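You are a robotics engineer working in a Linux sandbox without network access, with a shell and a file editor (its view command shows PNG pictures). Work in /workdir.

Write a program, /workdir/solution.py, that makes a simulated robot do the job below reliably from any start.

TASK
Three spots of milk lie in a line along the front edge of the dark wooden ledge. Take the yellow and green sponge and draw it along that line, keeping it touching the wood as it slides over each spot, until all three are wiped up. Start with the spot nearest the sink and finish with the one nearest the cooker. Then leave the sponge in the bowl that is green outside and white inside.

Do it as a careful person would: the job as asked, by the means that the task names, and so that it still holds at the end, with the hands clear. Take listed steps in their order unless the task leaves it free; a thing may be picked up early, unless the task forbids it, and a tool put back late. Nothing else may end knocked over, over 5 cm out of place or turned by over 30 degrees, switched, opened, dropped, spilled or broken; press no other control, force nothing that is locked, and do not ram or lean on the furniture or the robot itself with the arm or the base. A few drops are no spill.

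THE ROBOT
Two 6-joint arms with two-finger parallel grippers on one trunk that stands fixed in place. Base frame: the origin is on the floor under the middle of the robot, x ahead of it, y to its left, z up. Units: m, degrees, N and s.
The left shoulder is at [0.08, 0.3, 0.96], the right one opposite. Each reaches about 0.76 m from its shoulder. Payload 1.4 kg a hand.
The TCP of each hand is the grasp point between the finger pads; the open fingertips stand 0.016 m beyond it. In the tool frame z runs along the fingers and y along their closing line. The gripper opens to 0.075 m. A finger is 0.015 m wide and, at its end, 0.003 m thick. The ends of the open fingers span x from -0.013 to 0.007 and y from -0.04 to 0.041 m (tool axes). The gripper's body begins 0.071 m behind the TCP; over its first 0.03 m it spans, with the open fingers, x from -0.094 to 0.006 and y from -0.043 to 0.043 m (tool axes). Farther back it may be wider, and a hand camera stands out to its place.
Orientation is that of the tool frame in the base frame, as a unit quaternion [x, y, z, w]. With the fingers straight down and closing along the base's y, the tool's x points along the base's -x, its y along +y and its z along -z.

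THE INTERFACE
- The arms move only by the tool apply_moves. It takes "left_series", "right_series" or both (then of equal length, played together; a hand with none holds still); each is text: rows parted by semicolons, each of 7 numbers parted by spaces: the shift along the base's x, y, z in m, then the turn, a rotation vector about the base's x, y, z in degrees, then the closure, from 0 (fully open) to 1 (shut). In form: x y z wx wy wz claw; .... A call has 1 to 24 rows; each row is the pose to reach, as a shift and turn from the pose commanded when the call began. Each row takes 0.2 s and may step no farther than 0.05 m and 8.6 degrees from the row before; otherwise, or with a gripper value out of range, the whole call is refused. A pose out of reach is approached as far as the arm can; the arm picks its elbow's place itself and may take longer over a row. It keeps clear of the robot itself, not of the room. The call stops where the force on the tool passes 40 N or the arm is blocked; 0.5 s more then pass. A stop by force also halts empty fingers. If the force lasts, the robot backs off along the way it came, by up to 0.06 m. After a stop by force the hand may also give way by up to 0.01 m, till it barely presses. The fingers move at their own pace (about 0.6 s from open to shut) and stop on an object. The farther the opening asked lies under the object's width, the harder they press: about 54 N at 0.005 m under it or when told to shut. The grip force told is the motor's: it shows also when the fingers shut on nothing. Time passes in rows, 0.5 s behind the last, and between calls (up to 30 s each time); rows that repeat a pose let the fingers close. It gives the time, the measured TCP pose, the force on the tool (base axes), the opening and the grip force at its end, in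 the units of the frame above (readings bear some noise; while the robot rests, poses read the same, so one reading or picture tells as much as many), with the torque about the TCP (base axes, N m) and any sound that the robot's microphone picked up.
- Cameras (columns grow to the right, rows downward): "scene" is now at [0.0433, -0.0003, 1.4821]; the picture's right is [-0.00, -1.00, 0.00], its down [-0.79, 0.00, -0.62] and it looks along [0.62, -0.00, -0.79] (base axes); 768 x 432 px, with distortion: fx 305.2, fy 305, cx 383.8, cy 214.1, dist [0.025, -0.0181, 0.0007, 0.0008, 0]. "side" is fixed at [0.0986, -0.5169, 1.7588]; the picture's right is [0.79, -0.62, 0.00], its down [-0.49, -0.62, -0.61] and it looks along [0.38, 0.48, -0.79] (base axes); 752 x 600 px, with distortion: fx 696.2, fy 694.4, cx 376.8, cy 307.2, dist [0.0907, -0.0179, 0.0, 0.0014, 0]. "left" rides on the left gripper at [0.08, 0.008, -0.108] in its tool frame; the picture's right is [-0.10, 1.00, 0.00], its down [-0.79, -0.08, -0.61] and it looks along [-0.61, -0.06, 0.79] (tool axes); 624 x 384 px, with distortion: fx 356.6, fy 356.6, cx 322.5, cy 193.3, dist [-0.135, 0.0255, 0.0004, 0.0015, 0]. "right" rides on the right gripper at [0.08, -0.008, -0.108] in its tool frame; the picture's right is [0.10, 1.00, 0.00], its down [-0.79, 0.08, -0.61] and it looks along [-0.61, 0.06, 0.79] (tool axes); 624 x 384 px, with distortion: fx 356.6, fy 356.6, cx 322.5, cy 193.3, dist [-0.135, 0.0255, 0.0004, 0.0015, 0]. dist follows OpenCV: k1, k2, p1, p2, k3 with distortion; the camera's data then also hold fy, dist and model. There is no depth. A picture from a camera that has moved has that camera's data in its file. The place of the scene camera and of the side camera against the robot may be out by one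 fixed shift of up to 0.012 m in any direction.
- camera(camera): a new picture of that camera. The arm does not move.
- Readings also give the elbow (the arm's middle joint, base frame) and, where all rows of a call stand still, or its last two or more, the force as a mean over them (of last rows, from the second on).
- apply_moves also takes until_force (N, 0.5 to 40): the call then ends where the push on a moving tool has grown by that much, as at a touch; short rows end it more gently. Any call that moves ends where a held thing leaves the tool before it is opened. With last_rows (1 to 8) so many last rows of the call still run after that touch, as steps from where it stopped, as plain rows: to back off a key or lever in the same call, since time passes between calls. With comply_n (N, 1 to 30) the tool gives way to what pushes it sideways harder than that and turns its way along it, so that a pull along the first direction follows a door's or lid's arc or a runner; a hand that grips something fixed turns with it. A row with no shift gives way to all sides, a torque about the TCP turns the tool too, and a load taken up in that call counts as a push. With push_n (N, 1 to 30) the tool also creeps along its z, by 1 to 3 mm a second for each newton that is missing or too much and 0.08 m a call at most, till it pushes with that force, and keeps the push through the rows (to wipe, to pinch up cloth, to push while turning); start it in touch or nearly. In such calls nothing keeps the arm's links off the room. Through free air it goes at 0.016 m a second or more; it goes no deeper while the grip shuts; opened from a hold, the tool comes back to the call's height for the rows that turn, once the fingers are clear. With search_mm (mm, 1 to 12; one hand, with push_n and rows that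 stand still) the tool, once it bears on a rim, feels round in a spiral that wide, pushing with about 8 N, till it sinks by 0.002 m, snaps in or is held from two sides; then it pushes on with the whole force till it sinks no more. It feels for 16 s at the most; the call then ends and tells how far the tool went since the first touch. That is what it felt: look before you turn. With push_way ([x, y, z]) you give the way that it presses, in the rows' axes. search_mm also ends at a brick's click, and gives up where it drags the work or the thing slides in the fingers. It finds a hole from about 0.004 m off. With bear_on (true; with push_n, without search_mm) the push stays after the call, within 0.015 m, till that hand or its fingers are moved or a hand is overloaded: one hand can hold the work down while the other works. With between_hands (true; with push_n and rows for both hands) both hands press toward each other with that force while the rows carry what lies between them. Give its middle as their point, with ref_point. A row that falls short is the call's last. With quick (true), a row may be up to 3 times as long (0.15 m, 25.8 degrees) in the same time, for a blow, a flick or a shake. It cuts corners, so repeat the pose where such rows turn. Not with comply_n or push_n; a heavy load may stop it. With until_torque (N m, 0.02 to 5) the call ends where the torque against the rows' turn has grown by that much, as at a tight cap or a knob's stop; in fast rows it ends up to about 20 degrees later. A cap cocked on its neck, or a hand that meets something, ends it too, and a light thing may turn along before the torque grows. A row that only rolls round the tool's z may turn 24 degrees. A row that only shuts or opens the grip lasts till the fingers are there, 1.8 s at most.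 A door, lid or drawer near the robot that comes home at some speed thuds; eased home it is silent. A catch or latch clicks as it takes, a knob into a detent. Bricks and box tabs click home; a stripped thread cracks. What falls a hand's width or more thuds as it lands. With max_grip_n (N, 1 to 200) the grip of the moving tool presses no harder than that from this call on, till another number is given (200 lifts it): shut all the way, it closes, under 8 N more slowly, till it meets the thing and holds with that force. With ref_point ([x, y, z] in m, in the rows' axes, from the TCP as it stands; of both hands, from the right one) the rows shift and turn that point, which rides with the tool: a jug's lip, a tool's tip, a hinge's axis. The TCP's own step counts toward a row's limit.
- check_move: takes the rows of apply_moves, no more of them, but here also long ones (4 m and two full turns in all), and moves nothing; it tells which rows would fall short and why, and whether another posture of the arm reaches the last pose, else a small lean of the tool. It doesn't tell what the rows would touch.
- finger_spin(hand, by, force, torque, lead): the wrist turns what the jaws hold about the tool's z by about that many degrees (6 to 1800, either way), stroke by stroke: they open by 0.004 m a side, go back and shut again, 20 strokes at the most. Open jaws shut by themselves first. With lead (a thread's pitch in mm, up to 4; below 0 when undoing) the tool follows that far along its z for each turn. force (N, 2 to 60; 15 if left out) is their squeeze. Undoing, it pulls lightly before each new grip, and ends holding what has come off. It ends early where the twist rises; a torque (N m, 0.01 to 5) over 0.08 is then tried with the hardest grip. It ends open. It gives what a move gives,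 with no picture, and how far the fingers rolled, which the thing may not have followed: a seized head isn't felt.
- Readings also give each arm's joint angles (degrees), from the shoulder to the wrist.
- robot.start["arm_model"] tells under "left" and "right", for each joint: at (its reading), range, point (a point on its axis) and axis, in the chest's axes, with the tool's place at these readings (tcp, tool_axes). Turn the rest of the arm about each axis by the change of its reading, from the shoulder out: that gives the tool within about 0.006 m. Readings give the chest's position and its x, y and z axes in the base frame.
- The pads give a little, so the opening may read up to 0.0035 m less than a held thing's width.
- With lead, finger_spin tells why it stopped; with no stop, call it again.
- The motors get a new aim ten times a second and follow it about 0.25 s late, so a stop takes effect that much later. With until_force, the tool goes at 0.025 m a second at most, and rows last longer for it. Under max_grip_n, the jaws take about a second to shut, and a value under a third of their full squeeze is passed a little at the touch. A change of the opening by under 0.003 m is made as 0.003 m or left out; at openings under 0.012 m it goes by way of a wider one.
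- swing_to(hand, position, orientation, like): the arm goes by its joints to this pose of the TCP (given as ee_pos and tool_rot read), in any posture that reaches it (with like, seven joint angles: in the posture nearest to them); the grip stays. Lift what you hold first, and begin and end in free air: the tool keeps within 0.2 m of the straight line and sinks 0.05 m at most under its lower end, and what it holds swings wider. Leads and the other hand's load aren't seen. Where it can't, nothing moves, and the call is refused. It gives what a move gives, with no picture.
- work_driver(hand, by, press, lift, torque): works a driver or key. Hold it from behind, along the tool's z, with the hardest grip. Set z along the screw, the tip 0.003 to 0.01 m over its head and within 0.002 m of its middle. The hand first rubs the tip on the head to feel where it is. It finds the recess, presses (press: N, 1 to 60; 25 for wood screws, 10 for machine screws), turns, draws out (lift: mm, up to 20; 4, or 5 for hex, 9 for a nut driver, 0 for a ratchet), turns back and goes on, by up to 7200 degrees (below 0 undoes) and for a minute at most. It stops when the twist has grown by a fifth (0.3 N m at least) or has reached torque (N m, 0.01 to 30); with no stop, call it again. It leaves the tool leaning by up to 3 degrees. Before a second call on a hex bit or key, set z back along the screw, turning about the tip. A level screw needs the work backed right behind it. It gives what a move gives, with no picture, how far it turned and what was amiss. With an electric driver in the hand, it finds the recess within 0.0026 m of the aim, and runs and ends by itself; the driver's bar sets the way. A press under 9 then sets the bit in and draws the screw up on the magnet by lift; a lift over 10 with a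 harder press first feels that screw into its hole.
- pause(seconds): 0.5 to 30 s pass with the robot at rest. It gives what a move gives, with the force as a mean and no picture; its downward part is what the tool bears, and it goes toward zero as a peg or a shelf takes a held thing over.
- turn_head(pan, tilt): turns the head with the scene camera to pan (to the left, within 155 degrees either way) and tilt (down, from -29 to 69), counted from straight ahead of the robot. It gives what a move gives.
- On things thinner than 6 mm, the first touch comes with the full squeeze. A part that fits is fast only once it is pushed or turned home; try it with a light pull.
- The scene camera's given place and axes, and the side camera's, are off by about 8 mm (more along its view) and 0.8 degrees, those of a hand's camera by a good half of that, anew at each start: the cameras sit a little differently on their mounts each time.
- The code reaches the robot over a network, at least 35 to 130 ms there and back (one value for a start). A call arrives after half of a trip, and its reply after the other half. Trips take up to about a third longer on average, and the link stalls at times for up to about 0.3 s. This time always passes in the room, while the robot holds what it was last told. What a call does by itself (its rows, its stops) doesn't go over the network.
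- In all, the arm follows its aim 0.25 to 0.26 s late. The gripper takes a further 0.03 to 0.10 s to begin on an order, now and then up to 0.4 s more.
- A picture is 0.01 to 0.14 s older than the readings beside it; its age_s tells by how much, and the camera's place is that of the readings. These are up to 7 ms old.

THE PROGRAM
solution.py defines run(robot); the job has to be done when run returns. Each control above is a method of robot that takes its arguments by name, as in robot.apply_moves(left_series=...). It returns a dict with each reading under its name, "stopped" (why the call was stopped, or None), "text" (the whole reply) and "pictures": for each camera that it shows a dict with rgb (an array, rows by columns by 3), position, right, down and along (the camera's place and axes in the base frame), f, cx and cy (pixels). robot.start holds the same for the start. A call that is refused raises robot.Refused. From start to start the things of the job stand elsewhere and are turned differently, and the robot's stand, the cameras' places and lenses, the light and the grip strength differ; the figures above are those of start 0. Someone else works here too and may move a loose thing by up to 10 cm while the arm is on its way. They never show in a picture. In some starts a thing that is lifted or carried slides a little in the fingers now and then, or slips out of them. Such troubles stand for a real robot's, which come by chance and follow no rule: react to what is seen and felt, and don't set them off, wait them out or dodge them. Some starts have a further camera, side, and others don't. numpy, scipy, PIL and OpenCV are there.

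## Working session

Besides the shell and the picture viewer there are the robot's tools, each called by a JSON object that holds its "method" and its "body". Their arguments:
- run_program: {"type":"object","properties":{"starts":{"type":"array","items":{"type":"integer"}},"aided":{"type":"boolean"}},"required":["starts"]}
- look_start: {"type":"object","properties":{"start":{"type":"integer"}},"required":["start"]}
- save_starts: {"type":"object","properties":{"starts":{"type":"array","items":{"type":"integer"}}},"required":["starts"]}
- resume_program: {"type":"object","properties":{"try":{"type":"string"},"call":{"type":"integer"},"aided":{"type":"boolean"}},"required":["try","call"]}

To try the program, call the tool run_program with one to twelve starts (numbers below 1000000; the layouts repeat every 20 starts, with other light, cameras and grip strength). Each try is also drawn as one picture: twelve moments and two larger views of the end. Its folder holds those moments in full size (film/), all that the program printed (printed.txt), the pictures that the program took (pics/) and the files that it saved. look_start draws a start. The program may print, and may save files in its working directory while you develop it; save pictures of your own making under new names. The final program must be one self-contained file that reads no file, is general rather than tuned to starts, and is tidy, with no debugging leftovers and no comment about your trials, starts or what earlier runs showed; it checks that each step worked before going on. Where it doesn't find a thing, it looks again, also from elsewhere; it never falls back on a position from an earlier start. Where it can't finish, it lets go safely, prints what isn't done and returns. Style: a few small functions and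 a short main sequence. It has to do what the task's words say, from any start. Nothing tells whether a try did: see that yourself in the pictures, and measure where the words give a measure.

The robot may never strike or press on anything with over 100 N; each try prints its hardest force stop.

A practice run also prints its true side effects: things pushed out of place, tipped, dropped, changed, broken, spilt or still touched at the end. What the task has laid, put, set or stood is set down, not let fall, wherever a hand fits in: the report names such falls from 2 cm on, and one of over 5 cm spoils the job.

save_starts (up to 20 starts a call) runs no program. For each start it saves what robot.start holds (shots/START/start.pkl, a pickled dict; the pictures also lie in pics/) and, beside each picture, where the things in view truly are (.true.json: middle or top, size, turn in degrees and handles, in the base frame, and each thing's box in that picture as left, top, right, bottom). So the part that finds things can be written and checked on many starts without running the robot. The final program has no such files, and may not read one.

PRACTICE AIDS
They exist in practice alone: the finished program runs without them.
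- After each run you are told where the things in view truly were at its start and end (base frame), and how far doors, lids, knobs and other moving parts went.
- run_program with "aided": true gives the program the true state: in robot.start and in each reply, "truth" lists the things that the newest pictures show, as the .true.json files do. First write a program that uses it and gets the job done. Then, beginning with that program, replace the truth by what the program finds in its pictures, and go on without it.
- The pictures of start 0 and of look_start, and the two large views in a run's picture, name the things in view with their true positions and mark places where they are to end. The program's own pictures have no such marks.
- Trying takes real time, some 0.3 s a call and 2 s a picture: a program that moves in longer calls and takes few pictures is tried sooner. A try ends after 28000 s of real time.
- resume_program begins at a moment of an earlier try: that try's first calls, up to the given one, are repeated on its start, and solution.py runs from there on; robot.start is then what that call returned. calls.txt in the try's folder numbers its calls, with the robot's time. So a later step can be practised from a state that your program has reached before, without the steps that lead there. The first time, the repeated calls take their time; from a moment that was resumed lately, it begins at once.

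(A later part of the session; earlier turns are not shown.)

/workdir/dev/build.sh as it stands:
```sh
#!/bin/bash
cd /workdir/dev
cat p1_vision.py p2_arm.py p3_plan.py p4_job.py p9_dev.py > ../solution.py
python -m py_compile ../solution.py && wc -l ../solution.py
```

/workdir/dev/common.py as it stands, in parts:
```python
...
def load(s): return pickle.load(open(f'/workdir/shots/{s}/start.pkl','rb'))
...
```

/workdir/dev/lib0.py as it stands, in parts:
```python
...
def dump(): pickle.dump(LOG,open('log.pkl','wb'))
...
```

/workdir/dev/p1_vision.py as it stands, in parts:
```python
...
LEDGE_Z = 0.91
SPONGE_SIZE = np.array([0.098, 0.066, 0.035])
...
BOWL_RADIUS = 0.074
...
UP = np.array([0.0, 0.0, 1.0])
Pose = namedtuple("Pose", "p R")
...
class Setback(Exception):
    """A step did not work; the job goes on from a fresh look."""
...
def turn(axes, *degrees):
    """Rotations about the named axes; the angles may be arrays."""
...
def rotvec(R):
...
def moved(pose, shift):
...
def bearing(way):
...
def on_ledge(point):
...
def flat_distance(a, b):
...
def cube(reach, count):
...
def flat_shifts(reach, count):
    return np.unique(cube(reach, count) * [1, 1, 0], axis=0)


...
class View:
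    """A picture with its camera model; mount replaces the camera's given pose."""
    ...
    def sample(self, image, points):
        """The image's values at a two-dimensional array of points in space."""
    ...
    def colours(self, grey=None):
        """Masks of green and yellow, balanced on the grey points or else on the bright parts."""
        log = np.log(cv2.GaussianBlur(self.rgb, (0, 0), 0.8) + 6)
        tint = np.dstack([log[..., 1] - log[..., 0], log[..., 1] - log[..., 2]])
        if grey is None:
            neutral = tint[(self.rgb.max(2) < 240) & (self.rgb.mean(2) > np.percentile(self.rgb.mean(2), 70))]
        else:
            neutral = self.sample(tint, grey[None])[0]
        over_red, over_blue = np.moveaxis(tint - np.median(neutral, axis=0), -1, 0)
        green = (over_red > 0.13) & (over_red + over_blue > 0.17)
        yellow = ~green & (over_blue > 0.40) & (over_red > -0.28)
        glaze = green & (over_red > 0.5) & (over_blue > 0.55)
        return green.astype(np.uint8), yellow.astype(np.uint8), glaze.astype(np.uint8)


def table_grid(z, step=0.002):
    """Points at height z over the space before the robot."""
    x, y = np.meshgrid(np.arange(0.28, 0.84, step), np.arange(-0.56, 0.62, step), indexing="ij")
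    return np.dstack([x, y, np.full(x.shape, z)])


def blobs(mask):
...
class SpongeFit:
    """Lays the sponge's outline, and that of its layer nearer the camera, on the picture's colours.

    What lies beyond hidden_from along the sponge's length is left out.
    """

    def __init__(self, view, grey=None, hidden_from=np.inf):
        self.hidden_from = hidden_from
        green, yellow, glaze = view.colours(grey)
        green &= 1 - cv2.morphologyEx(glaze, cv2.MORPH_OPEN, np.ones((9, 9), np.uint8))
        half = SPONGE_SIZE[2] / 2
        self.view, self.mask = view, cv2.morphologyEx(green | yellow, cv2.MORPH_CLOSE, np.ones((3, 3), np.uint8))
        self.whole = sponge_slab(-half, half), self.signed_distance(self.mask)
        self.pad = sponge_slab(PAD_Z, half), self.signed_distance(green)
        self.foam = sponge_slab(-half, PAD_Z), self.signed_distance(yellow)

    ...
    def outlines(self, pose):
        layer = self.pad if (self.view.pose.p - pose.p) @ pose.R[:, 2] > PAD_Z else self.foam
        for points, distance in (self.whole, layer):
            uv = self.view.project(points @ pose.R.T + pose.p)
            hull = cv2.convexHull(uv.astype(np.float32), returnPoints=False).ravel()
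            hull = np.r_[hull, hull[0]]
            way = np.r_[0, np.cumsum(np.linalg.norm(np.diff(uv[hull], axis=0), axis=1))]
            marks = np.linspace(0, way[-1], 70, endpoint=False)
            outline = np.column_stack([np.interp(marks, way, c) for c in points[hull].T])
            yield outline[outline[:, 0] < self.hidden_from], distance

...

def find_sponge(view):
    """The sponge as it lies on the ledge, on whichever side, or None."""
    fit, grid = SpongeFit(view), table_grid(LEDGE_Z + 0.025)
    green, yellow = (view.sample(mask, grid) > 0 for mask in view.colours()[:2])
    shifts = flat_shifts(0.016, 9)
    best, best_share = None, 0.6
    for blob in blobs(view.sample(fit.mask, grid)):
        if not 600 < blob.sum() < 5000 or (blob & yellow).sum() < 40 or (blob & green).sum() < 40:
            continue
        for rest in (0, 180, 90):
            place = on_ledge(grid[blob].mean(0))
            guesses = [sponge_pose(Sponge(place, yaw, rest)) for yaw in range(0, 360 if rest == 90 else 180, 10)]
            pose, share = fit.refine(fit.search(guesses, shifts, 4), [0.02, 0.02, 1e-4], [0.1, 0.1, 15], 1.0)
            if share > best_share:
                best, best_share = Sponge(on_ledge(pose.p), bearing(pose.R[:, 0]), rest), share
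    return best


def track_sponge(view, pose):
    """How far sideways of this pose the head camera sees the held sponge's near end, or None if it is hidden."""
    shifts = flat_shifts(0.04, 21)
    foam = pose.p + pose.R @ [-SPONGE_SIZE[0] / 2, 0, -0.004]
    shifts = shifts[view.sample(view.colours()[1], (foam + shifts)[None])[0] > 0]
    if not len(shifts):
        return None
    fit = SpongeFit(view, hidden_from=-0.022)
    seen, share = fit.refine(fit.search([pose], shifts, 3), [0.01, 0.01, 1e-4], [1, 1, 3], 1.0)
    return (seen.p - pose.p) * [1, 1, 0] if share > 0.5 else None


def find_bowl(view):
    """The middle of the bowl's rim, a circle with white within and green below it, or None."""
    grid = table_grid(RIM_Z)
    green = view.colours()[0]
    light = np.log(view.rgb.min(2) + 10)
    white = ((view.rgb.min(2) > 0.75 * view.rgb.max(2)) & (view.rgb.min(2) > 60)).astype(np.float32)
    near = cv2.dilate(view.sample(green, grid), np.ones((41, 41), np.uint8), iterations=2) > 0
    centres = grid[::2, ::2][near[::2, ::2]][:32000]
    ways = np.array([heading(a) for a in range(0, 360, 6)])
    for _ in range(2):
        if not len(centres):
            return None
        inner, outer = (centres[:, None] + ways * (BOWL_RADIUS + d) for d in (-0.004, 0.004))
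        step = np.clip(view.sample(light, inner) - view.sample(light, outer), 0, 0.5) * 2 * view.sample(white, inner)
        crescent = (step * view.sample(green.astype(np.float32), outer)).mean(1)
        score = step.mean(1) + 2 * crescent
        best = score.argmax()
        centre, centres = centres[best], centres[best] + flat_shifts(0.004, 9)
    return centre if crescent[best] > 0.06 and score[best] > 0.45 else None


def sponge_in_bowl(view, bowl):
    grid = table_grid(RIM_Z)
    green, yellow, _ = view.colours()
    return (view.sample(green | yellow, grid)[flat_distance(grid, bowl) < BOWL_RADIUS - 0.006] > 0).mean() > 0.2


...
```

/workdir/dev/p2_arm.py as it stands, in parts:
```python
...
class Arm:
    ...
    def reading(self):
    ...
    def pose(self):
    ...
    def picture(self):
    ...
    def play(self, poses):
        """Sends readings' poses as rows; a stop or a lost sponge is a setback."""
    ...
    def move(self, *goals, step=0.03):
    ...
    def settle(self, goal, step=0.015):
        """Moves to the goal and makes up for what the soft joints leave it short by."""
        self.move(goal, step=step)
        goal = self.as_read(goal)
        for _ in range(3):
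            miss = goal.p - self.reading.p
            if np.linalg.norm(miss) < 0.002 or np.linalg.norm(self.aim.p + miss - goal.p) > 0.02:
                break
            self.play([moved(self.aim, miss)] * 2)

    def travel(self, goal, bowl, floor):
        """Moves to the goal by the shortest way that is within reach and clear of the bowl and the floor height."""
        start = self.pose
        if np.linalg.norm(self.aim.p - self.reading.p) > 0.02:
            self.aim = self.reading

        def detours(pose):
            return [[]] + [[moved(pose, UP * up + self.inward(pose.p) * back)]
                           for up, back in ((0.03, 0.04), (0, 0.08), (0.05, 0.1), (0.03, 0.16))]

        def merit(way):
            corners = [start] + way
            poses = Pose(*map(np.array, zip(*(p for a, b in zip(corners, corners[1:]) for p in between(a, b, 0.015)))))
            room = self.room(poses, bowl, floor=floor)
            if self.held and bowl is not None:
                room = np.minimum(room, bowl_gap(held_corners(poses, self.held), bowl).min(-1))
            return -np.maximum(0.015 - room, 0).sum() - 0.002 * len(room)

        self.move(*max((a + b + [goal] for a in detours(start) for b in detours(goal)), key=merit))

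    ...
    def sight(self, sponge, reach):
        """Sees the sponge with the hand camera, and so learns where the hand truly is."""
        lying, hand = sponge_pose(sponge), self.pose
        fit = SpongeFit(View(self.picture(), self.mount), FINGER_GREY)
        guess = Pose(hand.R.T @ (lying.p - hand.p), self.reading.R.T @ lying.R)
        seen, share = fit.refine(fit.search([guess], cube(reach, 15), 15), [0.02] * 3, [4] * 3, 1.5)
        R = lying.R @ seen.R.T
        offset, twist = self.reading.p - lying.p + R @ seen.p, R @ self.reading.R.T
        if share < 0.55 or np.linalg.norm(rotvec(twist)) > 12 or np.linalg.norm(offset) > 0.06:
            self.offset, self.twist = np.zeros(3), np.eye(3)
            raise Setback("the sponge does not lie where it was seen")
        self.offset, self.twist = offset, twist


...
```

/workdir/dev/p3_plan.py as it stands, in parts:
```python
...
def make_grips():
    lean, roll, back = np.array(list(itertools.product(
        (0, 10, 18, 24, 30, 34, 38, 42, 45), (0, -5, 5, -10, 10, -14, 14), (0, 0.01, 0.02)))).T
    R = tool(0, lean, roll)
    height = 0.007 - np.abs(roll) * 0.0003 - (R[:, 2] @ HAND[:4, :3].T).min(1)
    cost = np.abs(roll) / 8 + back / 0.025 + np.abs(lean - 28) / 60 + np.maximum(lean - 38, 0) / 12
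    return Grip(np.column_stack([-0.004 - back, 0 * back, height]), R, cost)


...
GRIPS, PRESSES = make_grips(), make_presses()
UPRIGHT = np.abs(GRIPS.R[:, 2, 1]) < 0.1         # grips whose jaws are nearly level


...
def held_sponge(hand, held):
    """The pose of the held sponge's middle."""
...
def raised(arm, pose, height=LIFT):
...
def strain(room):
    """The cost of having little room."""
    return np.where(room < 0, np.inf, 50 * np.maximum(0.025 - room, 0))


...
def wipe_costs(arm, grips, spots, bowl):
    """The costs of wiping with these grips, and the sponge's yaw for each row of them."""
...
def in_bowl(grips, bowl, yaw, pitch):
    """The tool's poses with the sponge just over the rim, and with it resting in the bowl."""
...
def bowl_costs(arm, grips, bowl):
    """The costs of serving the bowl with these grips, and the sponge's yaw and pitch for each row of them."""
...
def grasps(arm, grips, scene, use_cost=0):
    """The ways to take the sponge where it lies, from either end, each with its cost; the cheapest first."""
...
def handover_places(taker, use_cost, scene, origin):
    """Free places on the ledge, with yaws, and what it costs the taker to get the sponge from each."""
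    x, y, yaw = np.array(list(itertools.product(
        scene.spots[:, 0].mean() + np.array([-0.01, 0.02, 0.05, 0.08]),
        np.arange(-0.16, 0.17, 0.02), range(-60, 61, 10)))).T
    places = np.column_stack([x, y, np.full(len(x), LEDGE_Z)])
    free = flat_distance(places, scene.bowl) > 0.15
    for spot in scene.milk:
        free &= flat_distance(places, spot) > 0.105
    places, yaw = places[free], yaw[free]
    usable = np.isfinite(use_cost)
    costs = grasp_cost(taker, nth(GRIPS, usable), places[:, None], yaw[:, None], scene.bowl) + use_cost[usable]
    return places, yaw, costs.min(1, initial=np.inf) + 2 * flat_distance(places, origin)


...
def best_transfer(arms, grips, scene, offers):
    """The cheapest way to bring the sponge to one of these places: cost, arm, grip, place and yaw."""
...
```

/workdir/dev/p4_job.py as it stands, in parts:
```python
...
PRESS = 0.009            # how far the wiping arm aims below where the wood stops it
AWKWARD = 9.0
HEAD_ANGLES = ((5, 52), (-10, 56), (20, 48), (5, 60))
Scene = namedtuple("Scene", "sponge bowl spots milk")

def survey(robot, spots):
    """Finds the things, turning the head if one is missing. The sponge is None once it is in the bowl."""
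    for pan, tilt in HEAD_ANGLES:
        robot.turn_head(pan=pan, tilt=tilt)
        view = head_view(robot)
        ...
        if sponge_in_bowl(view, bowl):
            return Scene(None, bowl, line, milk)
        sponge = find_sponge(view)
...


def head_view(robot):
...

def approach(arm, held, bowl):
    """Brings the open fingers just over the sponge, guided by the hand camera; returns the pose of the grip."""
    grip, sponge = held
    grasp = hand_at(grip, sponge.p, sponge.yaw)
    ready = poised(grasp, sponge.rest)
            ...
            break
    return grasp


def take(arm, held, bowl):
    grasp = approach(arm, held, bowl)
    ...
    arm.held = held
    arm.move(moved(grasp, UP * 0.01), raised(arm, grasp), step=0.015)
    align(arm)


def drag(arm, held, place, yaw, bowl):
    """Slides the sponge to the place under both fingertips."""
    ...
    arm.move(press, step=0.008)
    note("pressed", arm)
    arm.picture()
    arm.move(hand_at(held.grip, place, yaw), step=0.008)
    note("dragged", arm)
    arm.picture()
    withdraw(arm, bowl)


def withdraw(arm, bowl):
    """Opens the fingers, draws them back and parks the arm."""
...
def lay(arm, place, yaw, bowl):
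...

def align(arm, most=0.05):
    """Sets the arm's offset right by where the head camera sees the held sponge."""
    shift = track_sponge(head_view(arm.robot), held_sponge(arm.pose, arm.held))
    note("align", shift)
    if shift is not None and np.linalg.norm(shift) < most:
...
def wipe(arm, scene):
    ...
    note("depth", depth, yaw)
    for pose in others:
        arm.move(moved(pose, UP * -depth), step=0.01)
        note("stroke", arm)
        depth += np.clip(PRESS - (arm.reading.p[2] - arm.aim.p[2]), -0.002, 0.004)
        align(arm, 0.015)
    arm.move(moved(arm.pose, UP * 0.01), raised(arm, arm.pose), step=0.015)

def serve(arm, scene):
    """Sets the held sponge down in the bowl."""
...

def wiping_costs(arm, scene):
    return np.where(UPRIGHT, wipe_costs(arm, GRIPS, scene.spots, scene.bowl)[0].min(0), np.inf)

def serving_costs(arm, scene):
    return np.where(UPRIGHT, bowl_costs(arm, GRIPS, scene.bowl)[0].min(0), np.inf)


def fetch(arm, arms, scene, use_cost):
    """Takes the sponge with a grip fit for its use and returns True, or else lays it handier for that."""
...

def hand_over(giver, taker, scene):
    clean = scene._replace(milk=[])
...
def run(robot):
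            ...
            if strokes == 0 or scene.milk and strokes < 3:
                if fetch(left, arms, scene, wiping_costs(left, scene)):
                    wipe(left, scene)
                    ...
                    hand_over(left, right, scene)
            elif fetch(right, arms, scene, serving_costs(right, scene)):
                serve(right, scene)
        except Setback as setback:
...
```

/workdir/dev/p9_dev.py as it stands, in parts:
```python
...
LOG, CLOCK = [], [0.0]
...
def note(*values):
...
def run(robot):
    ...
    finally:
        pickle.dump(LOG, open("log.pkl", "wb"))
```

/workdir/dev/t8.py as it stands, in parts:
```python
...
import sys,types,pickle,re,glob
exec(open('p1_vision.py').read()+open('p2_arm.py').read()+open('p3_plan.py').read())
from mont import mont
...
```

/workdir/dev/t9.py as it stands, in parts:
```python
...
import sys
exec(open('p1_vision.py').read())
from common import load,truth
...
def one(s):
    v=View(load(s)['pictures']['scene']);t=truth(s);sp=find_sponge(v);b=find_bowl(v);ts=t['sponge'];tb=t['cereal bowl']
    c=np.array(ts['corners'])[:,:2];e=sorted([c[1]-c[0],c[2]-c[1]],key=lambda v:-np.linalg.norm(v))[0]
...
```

View /workdir/dev/v.png

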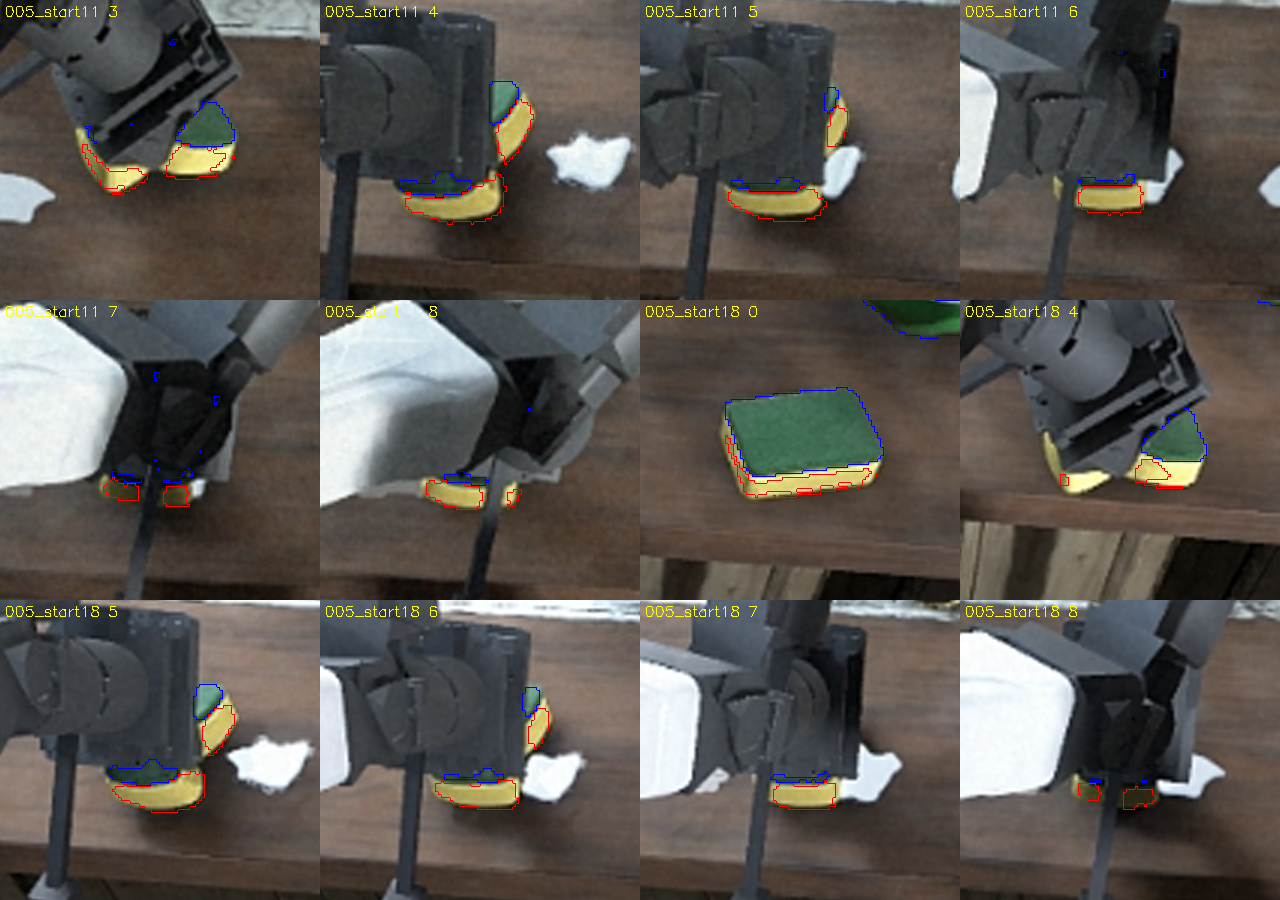

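```bash
cd /workdir/dev; python - <<'EOF'
s=open('p1_vision.py').read()
old=s[s.index('        green = (over_red > 0.13)'):s.index('def table_grid(')]
s=s.replace(old,'''        green = (over_red > 0.13) & (over_red + over_blue > 0.17)
        yellow = ~green & (over_red > -0.28) & (over_red + over_blue > 0.25)
        return green.astype(np.uint8), yellow.astype(np.uint8)


''')
old=s[s.index('    """Lays the sponge\'s outline'):s.index('        half = SPONGE_SIZE[2] / 2\n')]
s=s.replace(old,'''    """Lays the sponge's outline, and that of its layer nearer the camera, on the picture's colours."""

    def __init__(self, view, grey=None):
        green, yellow = view.colours(grey)
''')
s=s.replace('''            outline = np.column_stack([np.interp(marks, way, c) for c in points[hull].T])
            yield outline[outline[:, 0] < self.hidden_from], distance''','''            yield np.column_stack([np.interp(marks, way, c) for c in points[hull].T]), distance''')
s=s.replace('def find_sponge(view):','def find_sponge(view, bowl):')
s=s.replace('for mask in view.colours()[:2])','for mask in view.colours())')
s=s.replace('for blob in blobs(view.sample(fit.mask, grid)):','for blob in blobs(view.sample(fit.mask, grid) & (flat_distance(grid, bowl) > BOWL_RADIUS + 0.008)):')
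s=s.replace('green, yellow, _ = view.colours()','green, yellow = view.colours()')
old=s[s.index('def track_sponge('):s.index('def find_bowl(')]
s=s.replace(old,'''def track_sponge(view, pose):
    """How far sideways of this pose the held sponge is, by the foam at its near end; None if that is hidden."""
    y, z = (axis.ravel() for axis in np.meshgrid(np.linspace(-1.4, 1.4, 15), np.linspace(-1.75, 1.75, 8)))
    inside = np.maximum(np.abs(y), np.abs(z)) < 0.95
    face = np.column_stack([np.full(len(y), -SPONGE_SIZE[0] / 2), 0.031 * y, 0.013 * z - 0.0045])
    shifts = flat_shifts(0.05, 51)
    yellow = view.sample(view.colours()[1].astype(np.float32), pose.p + face @ pose.R.T + shifts[:, None])
    score = yellow[:, inside].mean(1) - yellow[:, ~inside].mean(1)
    return shifts[score > score.max() - 0.02].mean(0) if score.max() > 0.45 else None


''')
s=s.replace('''    return np.unique(cube(reach, count) * [1, 1, 0], axis=0)''','''    return np.stack(np.meshgrid(*[np.linspace(-reach, reach, count)] * 2, 0), -1).reshape(-1, 3)''')
open('p1_vision.py','w').write(s)

s=open('p2_arm.py').read()
s=s.replace("if share < 0.55 or np.linalg.norm(rotvec(twist)) > 12 or np.linalg.norm(offset) > 0.06:","if share < 0.65 or np.linalg.norm(rotvec(twist)) > 11 or np.linalg.norm(offset) > 0.055:")
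s=s.replace('''            if np.linalg.norm(miss) < 0.002 or''','''            if np.linalg.norm(miss) < 0.0025 or''').replace("self.play([moved(self.aim, miss)] * 2)","self.play([moved(self.aim, 0.85 * miss)] * 2)")
s=s.replace('''        if np.linalg.norm(self.aim.p - self.reading.p) > 0.02:
''','''        if np.linalg.norm(self.aim.p - self.reading.p) > 0.016 or np.linalg.norm(rotvec(self.aim.R.T @ self.reading.R)) > 5:
''')
open('p2_arm.py','w').write(s)

s=open('p3_plan.py').read()
s=s.replace("(0, -5, 5, -10, 10, -14, 14), (0, 0.01, 0.02)","(0, -5, 5), (0, 0.01, 0.02)")
s=s.replace("UPRIGHT = np.abs(GRIPS.R[:, 2, 1]) < 0.1         # grips whose jaws are nearly level\n","")
s=s.replace("50 * np.maximum(0.025 - room, 0))","4000 * np.maximum(0.025 - room, 0) ** 2)")
s=s.replace("np.array([-0.01, 0.02, 0.05, 0.08])","np.array([-0.03, -0.01, 0.02, 0.05, 0.08])")
open('p3_plan.py','w').write(s)

s=open('p4_job.py').read()
s=s.replace("np.where(UPRIGHT, wipe_costs(arm, GRIPS, scene.spots, scene.bowl)[0].min(0), np.inf)","wipe_costs(arm, GRIPS, scene.spots, scene.bowl)[0].min(0)")
s=s.replace("np.where(UPRIGHT, bowl_costs(arm, GRIPS, scene.bowl)[0].min(0), np.inf)","bowl_costs(arm, GRIPS, scene.bowl)[0].min(0)")
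s=s.replace("find_sponge(view)","find_sponge(view, bowl)").replace("AWKWARD = 9.0\n","")
s=s.replace('''    arm.move(moved(grasp, UP * 0.01), raised(arm, grasp), step=0.015)
''','''    arm.move(moved(grasp, UP * 0.015))
    arm.settle(raised(arm, grasp))
''')
old=s[s.index('def fetch('):s.index('def hand_over(')]
s=s.replace(old,'''def fetch(arm, other, scene, use_cost):
    """Takes the sponge with a grip fit for its use and returns True, or else moves it to a handier place."""
    cost, held = grasps(arm, GRIPS, scene, use_cost)[0]
    offers = handover_places(arm, use_cost, scene, scene.sponge.p)
    relays = handover_places(other, np.full(len(use_cost), offers[2].min() + 0.7), scene, scene.sponge.p)
    carry = best_transfer((arm, other), GRIPS, scene, offers)
    slide = best_transfer((arm, other), PRESSES, scene, [np.concatenate(both) for both in zip(offers, relays)])
    note("fetch", arm.side, cost, held, "\\n[        carry", carry, "\\n[        slide", slide)
    if cost < min(carry[0], slide[0]) + 0.7:
        take(arm, held, scene.bowl)
        return True
    if carry[0] < slide[0] + 0.2:
        _, giver, held, place, yaw = carry
        take(giver, held, scene.bowl)
        lay(giver, place, yaw, scene.bowl)
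    elif np.isfinite(slide[0]):
        drag(*slide[1:], scene.bowl)
    else:
        raise Setback("neither arm can get at the sponge")
    return False


''')
s=s.replace("fetch(left, arms,","fetch(left, right,").replace("fetch(right, arms,","fetch(right, left,")
s=s.replace('''    note("pressed", arm)
    arm.picture()
''','''    note("pressed", arm)
''').replace('''    note("dragged", arm)
    arm.picture()
''','''    note("dragged", arm)
''')
s=s.replace('note("align", shift)','note("align", shift, "believed", held_sponge(arm.pose, arm.held).p)')
open('p4_job.py','w').write(s)
s=open('p9_dev.py').read()
s=s.replace('pickle.dump(LOG, open','pickle.dump([robot.start] + LOG, open')
open('p9_dev.py','w').write(s)
EOF
sed -i 's/sp=find_sponge(v);b=find_bowl(v)/b=find_bowl(v);sp=find_sponge(v,b)/' t9.py
python t9.py 'range(20)' | cut -c1-70; python t8.py -q ../runs/005_start*
cat > t11.py <<'EOF'
# offline check of track_sponge against the truth
import sys,pickle
exec(open('p1_vision.py').read())
np.set_printoptions(suppress=True)
for run in sys.argv[1:]:
    L=pickle.load(open(f'{run}/log.pkl','rb'))
    if isinstance(L[0],dict): L.pop(0)
    err=None
    for i,(n,cam,r) in enumerate(L):
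        if cam!='scene': continue
        v=View(r['pictures']['scene']);t=[t for t in r['truth'] if t['name']=='sponge']
        if not t: continue
        t=t[0];c=np.array(t['corners'])[:,:2];e=sorted([c[1]-c[0],c[2]-c[1]],key=lambda v:-np.linalg.norm(v))[0]
        if err is None: err=(find_sponge(v,find_bowl(v)).p-t['centre'])*[1,1,0]
        yaw=(bearing(e)+90)%180-90;out=[]
        for d in ([0,0,0],[.02,-.02,0]):
            sh=track_sponge(v,Pose(t['centre']+err+d,turn('Z',yaw)));out.append(None if sh is None else ((sh+d)*1000).round()[:2])
        print(run[-7:],i,t['centre'],round(yaw),*out)
EOF
python t11.py ../runs/005_start{11,18,4} ../runs/004_start2
```

```text
0 sponge [-11.  -0.] yaw 0 rest 0 bowl [-11.   2.] inbowl False spots 
1 sponge [ 8. -9.] yaw -1 rest 0 bowl [ 10. -15.] inbowl False spots N
2 sponge [-9. 10.] yaw 0 rest 180 bowl [-4. 10.] inbowl False spots [[
3 sponge [-3.  1.] yaw 0 rest 0 bowl [-2.  1.] inbowl False spots [[0.
4 sponge [13.  9.] yaw 0 rest 0 bowl [15.  4.] inbowl False spots [[0.
5 sponge [-16.   7.] yaw 0 rest 0 bowl [-13.   3.] inbowl False spots 
6 sponge [-0. -2.] yaw -1 rest 0 bowl [ 1. -1.] inbowl False spots [[0
7 sponge [-20.   2.] yaw -2 rest 180 bowl [-20.   3.] inbowl False spo
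8 sponge [-10.   0.] yaw 0 rest 0 bowl [-10.  -1.] inbowl False spots 
9 sponge [-18.   4.] yaw 1 rest 0 bowl [-17.   2.] inbowl False spots 
10 sponge [25. 14.] yaw 0 rest 0 bowl [27. 13.] inbowl False spots [[0
11 sponge [12.  5.] yaw 1 rest 0 bowl [18.  1.] inbowl False spots [[0
12 sponge [ 9. -4.] yaw 0 rest 0 bowl [11. -8.] inbowl False spots [[0
13 sponge [ 8. 14.] yaw -1 rest 0 bowl [ 6. 15.] inbowl False spots [[
14 sponge [16.  4.] yaw 0 rest 0 bowl [16. -1.] inbowl False spots [[0
15 sponge [-8.  3.] yaw 0 rest 0 bowl [-3.  1.] inbowl False spots Non
16 sponge [-4. -3.] yaw 0 rest 180 bowl [-1. -5.] inbowl False spots [
17 sponge [ 7. -0.] yaw 0 rest 0 bowl [10. -6.] inbowl False spots [[0
18 sponge [12.  3.] yaw 0 rest 180 bowl [15.  2.] inbowl False spots [
19 sponge [-8. -8.] yaw 0 rest 0 bowl [-5. -9.] inbowl False spots [[0
45 [0.81 0.85 0.96 0.98]
  4  6 r share 0.81 off [ 8.3 -0.3 -1.3] twist [-2.3  1.8  1.6] ang [-42.  48.   3.]
 11  2 l share 0.83 off [ -1.9 -17.2  12. ] twist [2.1 2.7 1.3] ang [-72.  47.   6.]
  4  8 r share 0.84 off [ 4.3 10.5 -1.4] twist [ 1.  -0.1  0.8] ang [58. 43.  7.]
  4  2 r share 0.88 off [ 9.4 -0.4  2.3] twist [-2.7  0.8  1.2] ang [-17.  52.   2.]
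  4  4 r share 0.88 off [8.7 3.2 3.6] twist [-2.5  0.9  1.8] ang [-17.  51.   2.]
  1  1 r share 0.91 off [  8.9   3.8 -12. ] twist [ 2.7 -3.9 -1.2] ang [ 84.  30. -13.]
 11  1 l share 0.91 off [ -0.8 -16.2  10.9] twist [1.9 2.5 1.6] ang [-68.  46.   5.]
  1  6 r share 0.94 off [ 11.   -0.2 -15.4] twist [ 2.8 -2.7 -1.7] ang [50. 42.  0.]
  4  1 r share 0.94 off [10.3  2.   1.5] twist [-2.3  1.1  0.8] ang [-15.  52.   0.]
start11 0 [0.539, -0.12, 0.926] -69 [ 3. -1.] [ 3. -1.]
start11 3 [0.517, -0.1, 0.944] -71 [-6. -4.] [-6. -4.]
start11 4 [0.461, 0.316, 0.943] 0 [-12.   1.] [-12.   1.]
start11 5 [0.487, 0.263, 0.927] 0 [-10.   3.] [-10.   3.]
start11 6 [0.494, 0.142, 0.927] -1 [-6. -5.] [-6. -5.]
start11 7 [0.496, 0.019, 0.927] -1 [-1.  1.] [-1.  1.]
start11 8 [0.498, -0.049, 0.927] -1 [-2.  5.] [-2.  5.]
start11 9 [0.48, -0.037, 0.926] -21 [-2. -3.] [-2. -3.]
start11 12 [0.458, -0.055, 0.948] -21 [-11. -22.] [-11. -22.]
start11 13 [0.458, -0.055, 0.948] -21 [-11. -22.] [-11. -22.]
start11 14 [0.561, -0.303, 1.011] -3 [ 8. -6.] [ 8. -6.]
start11 15 [0.561, -0.303, 1.012] -3 [ 7. -7.] [ 7. -7.]
start11 16 [0.547, -0.306, 0.951] -2 None None
start18 0 [0.51, -0.151, 0.926] -76 [-1. -3.] [-1. -3.]
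start18 4 [0.48, -0.129, 0.928] -77 [-11.  -5.] [-11.  -5.]
start18 5 [0.52, 0.355, 0.937] 0 [  3. -11.] [  3. -11.]
start18 6 [0.545, 0.331, 0.926] 1 [ 4. -9.] [ 4. -9.]
start18 7 [0.544, 0.21, 0.926] 1 [  2. -11.] [  2. -11.]
start18 8 [0.543, 0.091, 0.926] 0 [ 5. -1.] [ 5. -1.]
start18 9 [0.544, 0.025, 0.926] 0 [ 4. -3.] [ 4. -3.]
start18 10 [0.527, 0.042, 0.926] 9 [ 5. -3.] [ 5. -3.]
start18 13 [0.503, 0.022, 0.949] 8 [ 3. -4.] [ 3. -4.]
start18 14 [0.503, 0.022, 0.949] 8 [ 3. -4.] [ 3. -4.]
start18 15 [0.676, -0.255, 1.026] 4 [-6. 13.] [-6. 13.]
start18 16 [0.676, -0.255, 1.026] 4 [-9. 12.] [-9. 12.]
start18 17 [0.681, -0.263, 0.951] 1 None None
_start4 0 [0.631, -0.108, 0.926] 74 None None
_start4 7 [0.558, -0.122, 0.926] 61 [-7.  2.] [-7.  2.]
_start4 12 [0.53, -0.13, 0.949] 60 [-15.   7.] [-15.   7.]
_start4 13 [0.519, -0.098, 0.926] -28 [-3. -3.] [-3. -3.]
_start4 15 [0.519, -0.098, 0.926] -28 [-3. -4.] [-3. -4.]
_start4 18 [0.519, -0.098, 0.926] -28 [-3. -4.] [-3. -4.]
_start4 21 [0.519, -0.098, 0.926] -28 [-3. -4.] [-3. -4.]
_start4 25 [0.519, -0.098, 0.926] -28 [-3. -4.] [-3. -4.]
_start4 28 [0.496, -0.079, 0.945] -28 [-4. -3.] [-4. -3.]
_start4 29 [0.535, 0.341, 0.938] -11 [-1.  6.] [-1.  6.]
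_start4 30 [0.546, 0.263, 0.927] -11 [-3.  4.] [-3.  4.]
_start4 31 [0.542, 0.135, 0.927] -11 [-1.  2.] [-1.  2.]
_start4 32 [0.541, 0.01, 0.927] -11 [-4. -4.] [-4. -4.]
_start4 33 [0.539, -0.054, 0.927] -11 [-3. -2.] [-3. -2.]
_start4 34 [0.522, -0.03, 0.926] -3 [-2. -2.] [-2. -2.]
_start4 38 [0.498, -0.047, 0.948] -4 [-3. -3.] [-3. -3.]
_start4 39 [0.498, -0.047, 0.948] -3 [-3. -3.] [-3. -3.]
_start4 40 [0.627, -0.293, 1.015] 0 [-8.  3.] [-8.  3.]
_start4 41 [0.627, -0.293, 1.015] 0 [-8.  5.] [-8.  5.]
_start4 42 [0.624, -0.299, 0.951] -5 None None
_start2 0 [0.441, -0.038, 0.926] 6 [5. 1.] [5. 1.]
_start2 4 [0.441, -0.038, 0.926] 6 [ 5. -0.] [5. 0.]
_start2 8 [0.481, 0.403, 0.942] 0 [4. 1.] [4. 1.]
_start2 9 [0.473, 0.047, 0.926] 30 [2. 3.] [2. 3.]
_start2 13 [0.473, 0.047, 0.926] 30 [3. 3.] [3. 3.]
_start2 17 [0.45, 0.026, 0.945] 29 [2. 3.] [2. 3.]
_start2 18 [0.501, -0.199, 1.013] 12 [4. 2.] [4. 2.]
_start2 19 [0.501, -0.199, 1.013] 12 [4. 3.] [4. 3.]
_start2 20 [0.498, -0.202, 0.95] 13 [ 9. -7.] [ 9. -7.]
```

```bash
cd /workdir/dev; python - <<'EOF'
s=open('p1_vision.py').read()
s=s.replace("yellow = ~green & (over_red > -0.28) & (over_red + over_blue > 0.25)","yellow = ~green & (over_red > -0.28) & (over_blue > np.maximum(0.25 - over_red, 0.32 + over_red))")
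s=s.replace('''        for rest in (0, 180, 90):
            place = on_ledge(grid[blob].mean(0))
''','''        place, green_share = on_ledge(grid[blob].mean(0)), green[blob].mean()
        for rest in (0 if green_share > 0.4 else 180, 90):
''')
s=s.replace('''def find_bowl(view):''','''def rearranged(before, now, place):
    """Whether green or yellow shows near the place where the earlier picture had none."""
    grid = table_grid(LEDGE_Z + 0.02)
    old, new = (view.sample(np.maximum(*view.colours()), grid) for view in (before, now))
    fresh = cv2.erode(new, np.ones((3, 3), np.uint8)) > cv2.dilate(old, np.ones((5, 5), np.uint8))
    return fresh[flat_distance(grid, place) < 0.12].sum() > 30


def find_bowl(view):''')
open('p1_vision.py','w').write(s)
s=open('p4_job.py').read()
s=s.replace('"sponge bowl spots milk"','"sponge bowl spots milk view"').replace("line, milk)","line, milk, view)")
s=s.replace('def approach(arm, held, bowl):','def approach(arm, held, scene):').replace('''    grip, sponge = held
''','''    (grip, sponge), bowl = held, scene.bowl
''')
s=s.replace('''            break
    return grasp
''','''            break
    if rearranged(scene.view, head_view(arm.robot), sponge.p):
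        raise Setback("the sponge has been moved")
    return grasp
''')
s=s.replace('def take(arm, held, bowl):','def take(arm, held, scene):').replace('approach(arm, held, bowl)','approach(arm, held, scene)')
s=s.replace('''    arm.settle(raised(arm, grasp))
    align(arm)
''','''    arm.settle(raised(arm, grasp))
''')
s=s.replace('def drag(arm, held, place, yaw, bowl):','def drag(arm, held, place, yaw, scene):').replace('''    note("dragged", arm)
    withdraw(arm, bowl)''','''    note("dragged", arm)
    withdraw(arm, scene.bowl)''')
s=s.replace('held, scene.bowl)','held, scene)').replace('drag(*slide[1:], scene.bowl)','drag(*slide[1:], scene)')
old=s[s.index('def serve('):s.index('def wiping_costs(')]
s=s.replace(old,'''def serve(arm, bowl):
    """Sets the held sponge down in the bowl, once the bowl is seen to be right under it."""
    for _ in range(3):
        costs, ways = bowl_costs(arm, arm.held.grip, bowl)
        if not np.isfinite(costs).any():
            break
        over, down = in_bowl(arm.held.grip, bowl, *ways[costs[:, 0].argmin()])
        arm.travel(over, bowl, LEDGE_Z + 0.015)
        arm.settle(over)
        view = head_view(arm.robot)
        before, bowl = bowl, find_bowl(view)
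        note("bowl over", bowl, before, ways[costs[:, 0].argmin()], costs.min())
        if bowl is None:
            break
        if flat_distance(bowl, before) < 0.015:
            align(arm, view)
            arm.settle(moved(over, bowl - before))
            arm.move(moved(down, bowl - before), step=0.008)
            note("down", arm)
            return withdraw(arm, bowl)
    raise Setback("the bowl is not where the hand can serve it")


''')
s=s.replace('serve(right, scene)','serve(right, scene.bowl)')
s=s.replace('def align(arm, most=0.05):','def align(arm, view, most=0.06):').replace('track_sponge(head_view(arm.robot), held','track_sponge(view, held')
s=s.replace('''    align(arm)
    depth''','''    align(arm, head_view(arm.robot))
    depth''').replace('align(arm, 0.015)','align(arm, head_view(arm.robot), 0.02)')
s=s.replace("    for pose in others:\n","    for pose in others:\n")
open('p4_job.py','w').write(s)
EOF
python t9.py 'range(20)' | cut -c1-50 | awk '{print $1,$3,$4,$6,$8,$9}' | tr '\n' ';'; python t8.py -q ../runs/005_start* | head -4; ./build.sh
```

```text
0 [-11. -0.] 0 0 bowl;1 [ 7. yaw rest 0;2 [-8. 10.] 0 0 bowl;3 [-4. 2.] 0 0 bowl;4 [13. 9.] 0 0 bowl;5 [-17. 7.] 0 0 bowl;6 [-1. -1.] -1 0 bowl;7 [-19. 2.] -2 0 bowl;8 [-11. 1.] 0 0 bowl;9 [-17. 4.] 1 0 bowl;10 [25. 14.] 1 0 bowl;11 [11. 6.] 1 0 bowl;12 [ 9. yaw rest 0;13 [ 7. yaw rest 0;14 [16. 4.] -1 0 bowl;15 [-7. 4.] 0 0 bowl;16 [-4. -3.] -1 0 bowl;17 [ 6. yaw rest 0;18 [11. 4.] -1 0 bowl;19 [-8. -8.] 0 0 bowl;45 [0.8  0.85 0.96 0.98]
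  4  6 r share 0.80 off [ 8.4 -0.8 -1.5] twist [-2.2  1.9  1.8] ang [-42.  48.   3.]
 11  2 l share 0.82 off [ -1.6 -17.8  11.7] twist [2.2 2.7 1.4] ang [-72.  47.   6.]
  4  8 r share 0.84 off [ 4.3 10.5 -1.4] twist [ 1.  -0.1  0.8] ang [58. 43.  7.]
965 ../solution.py
```

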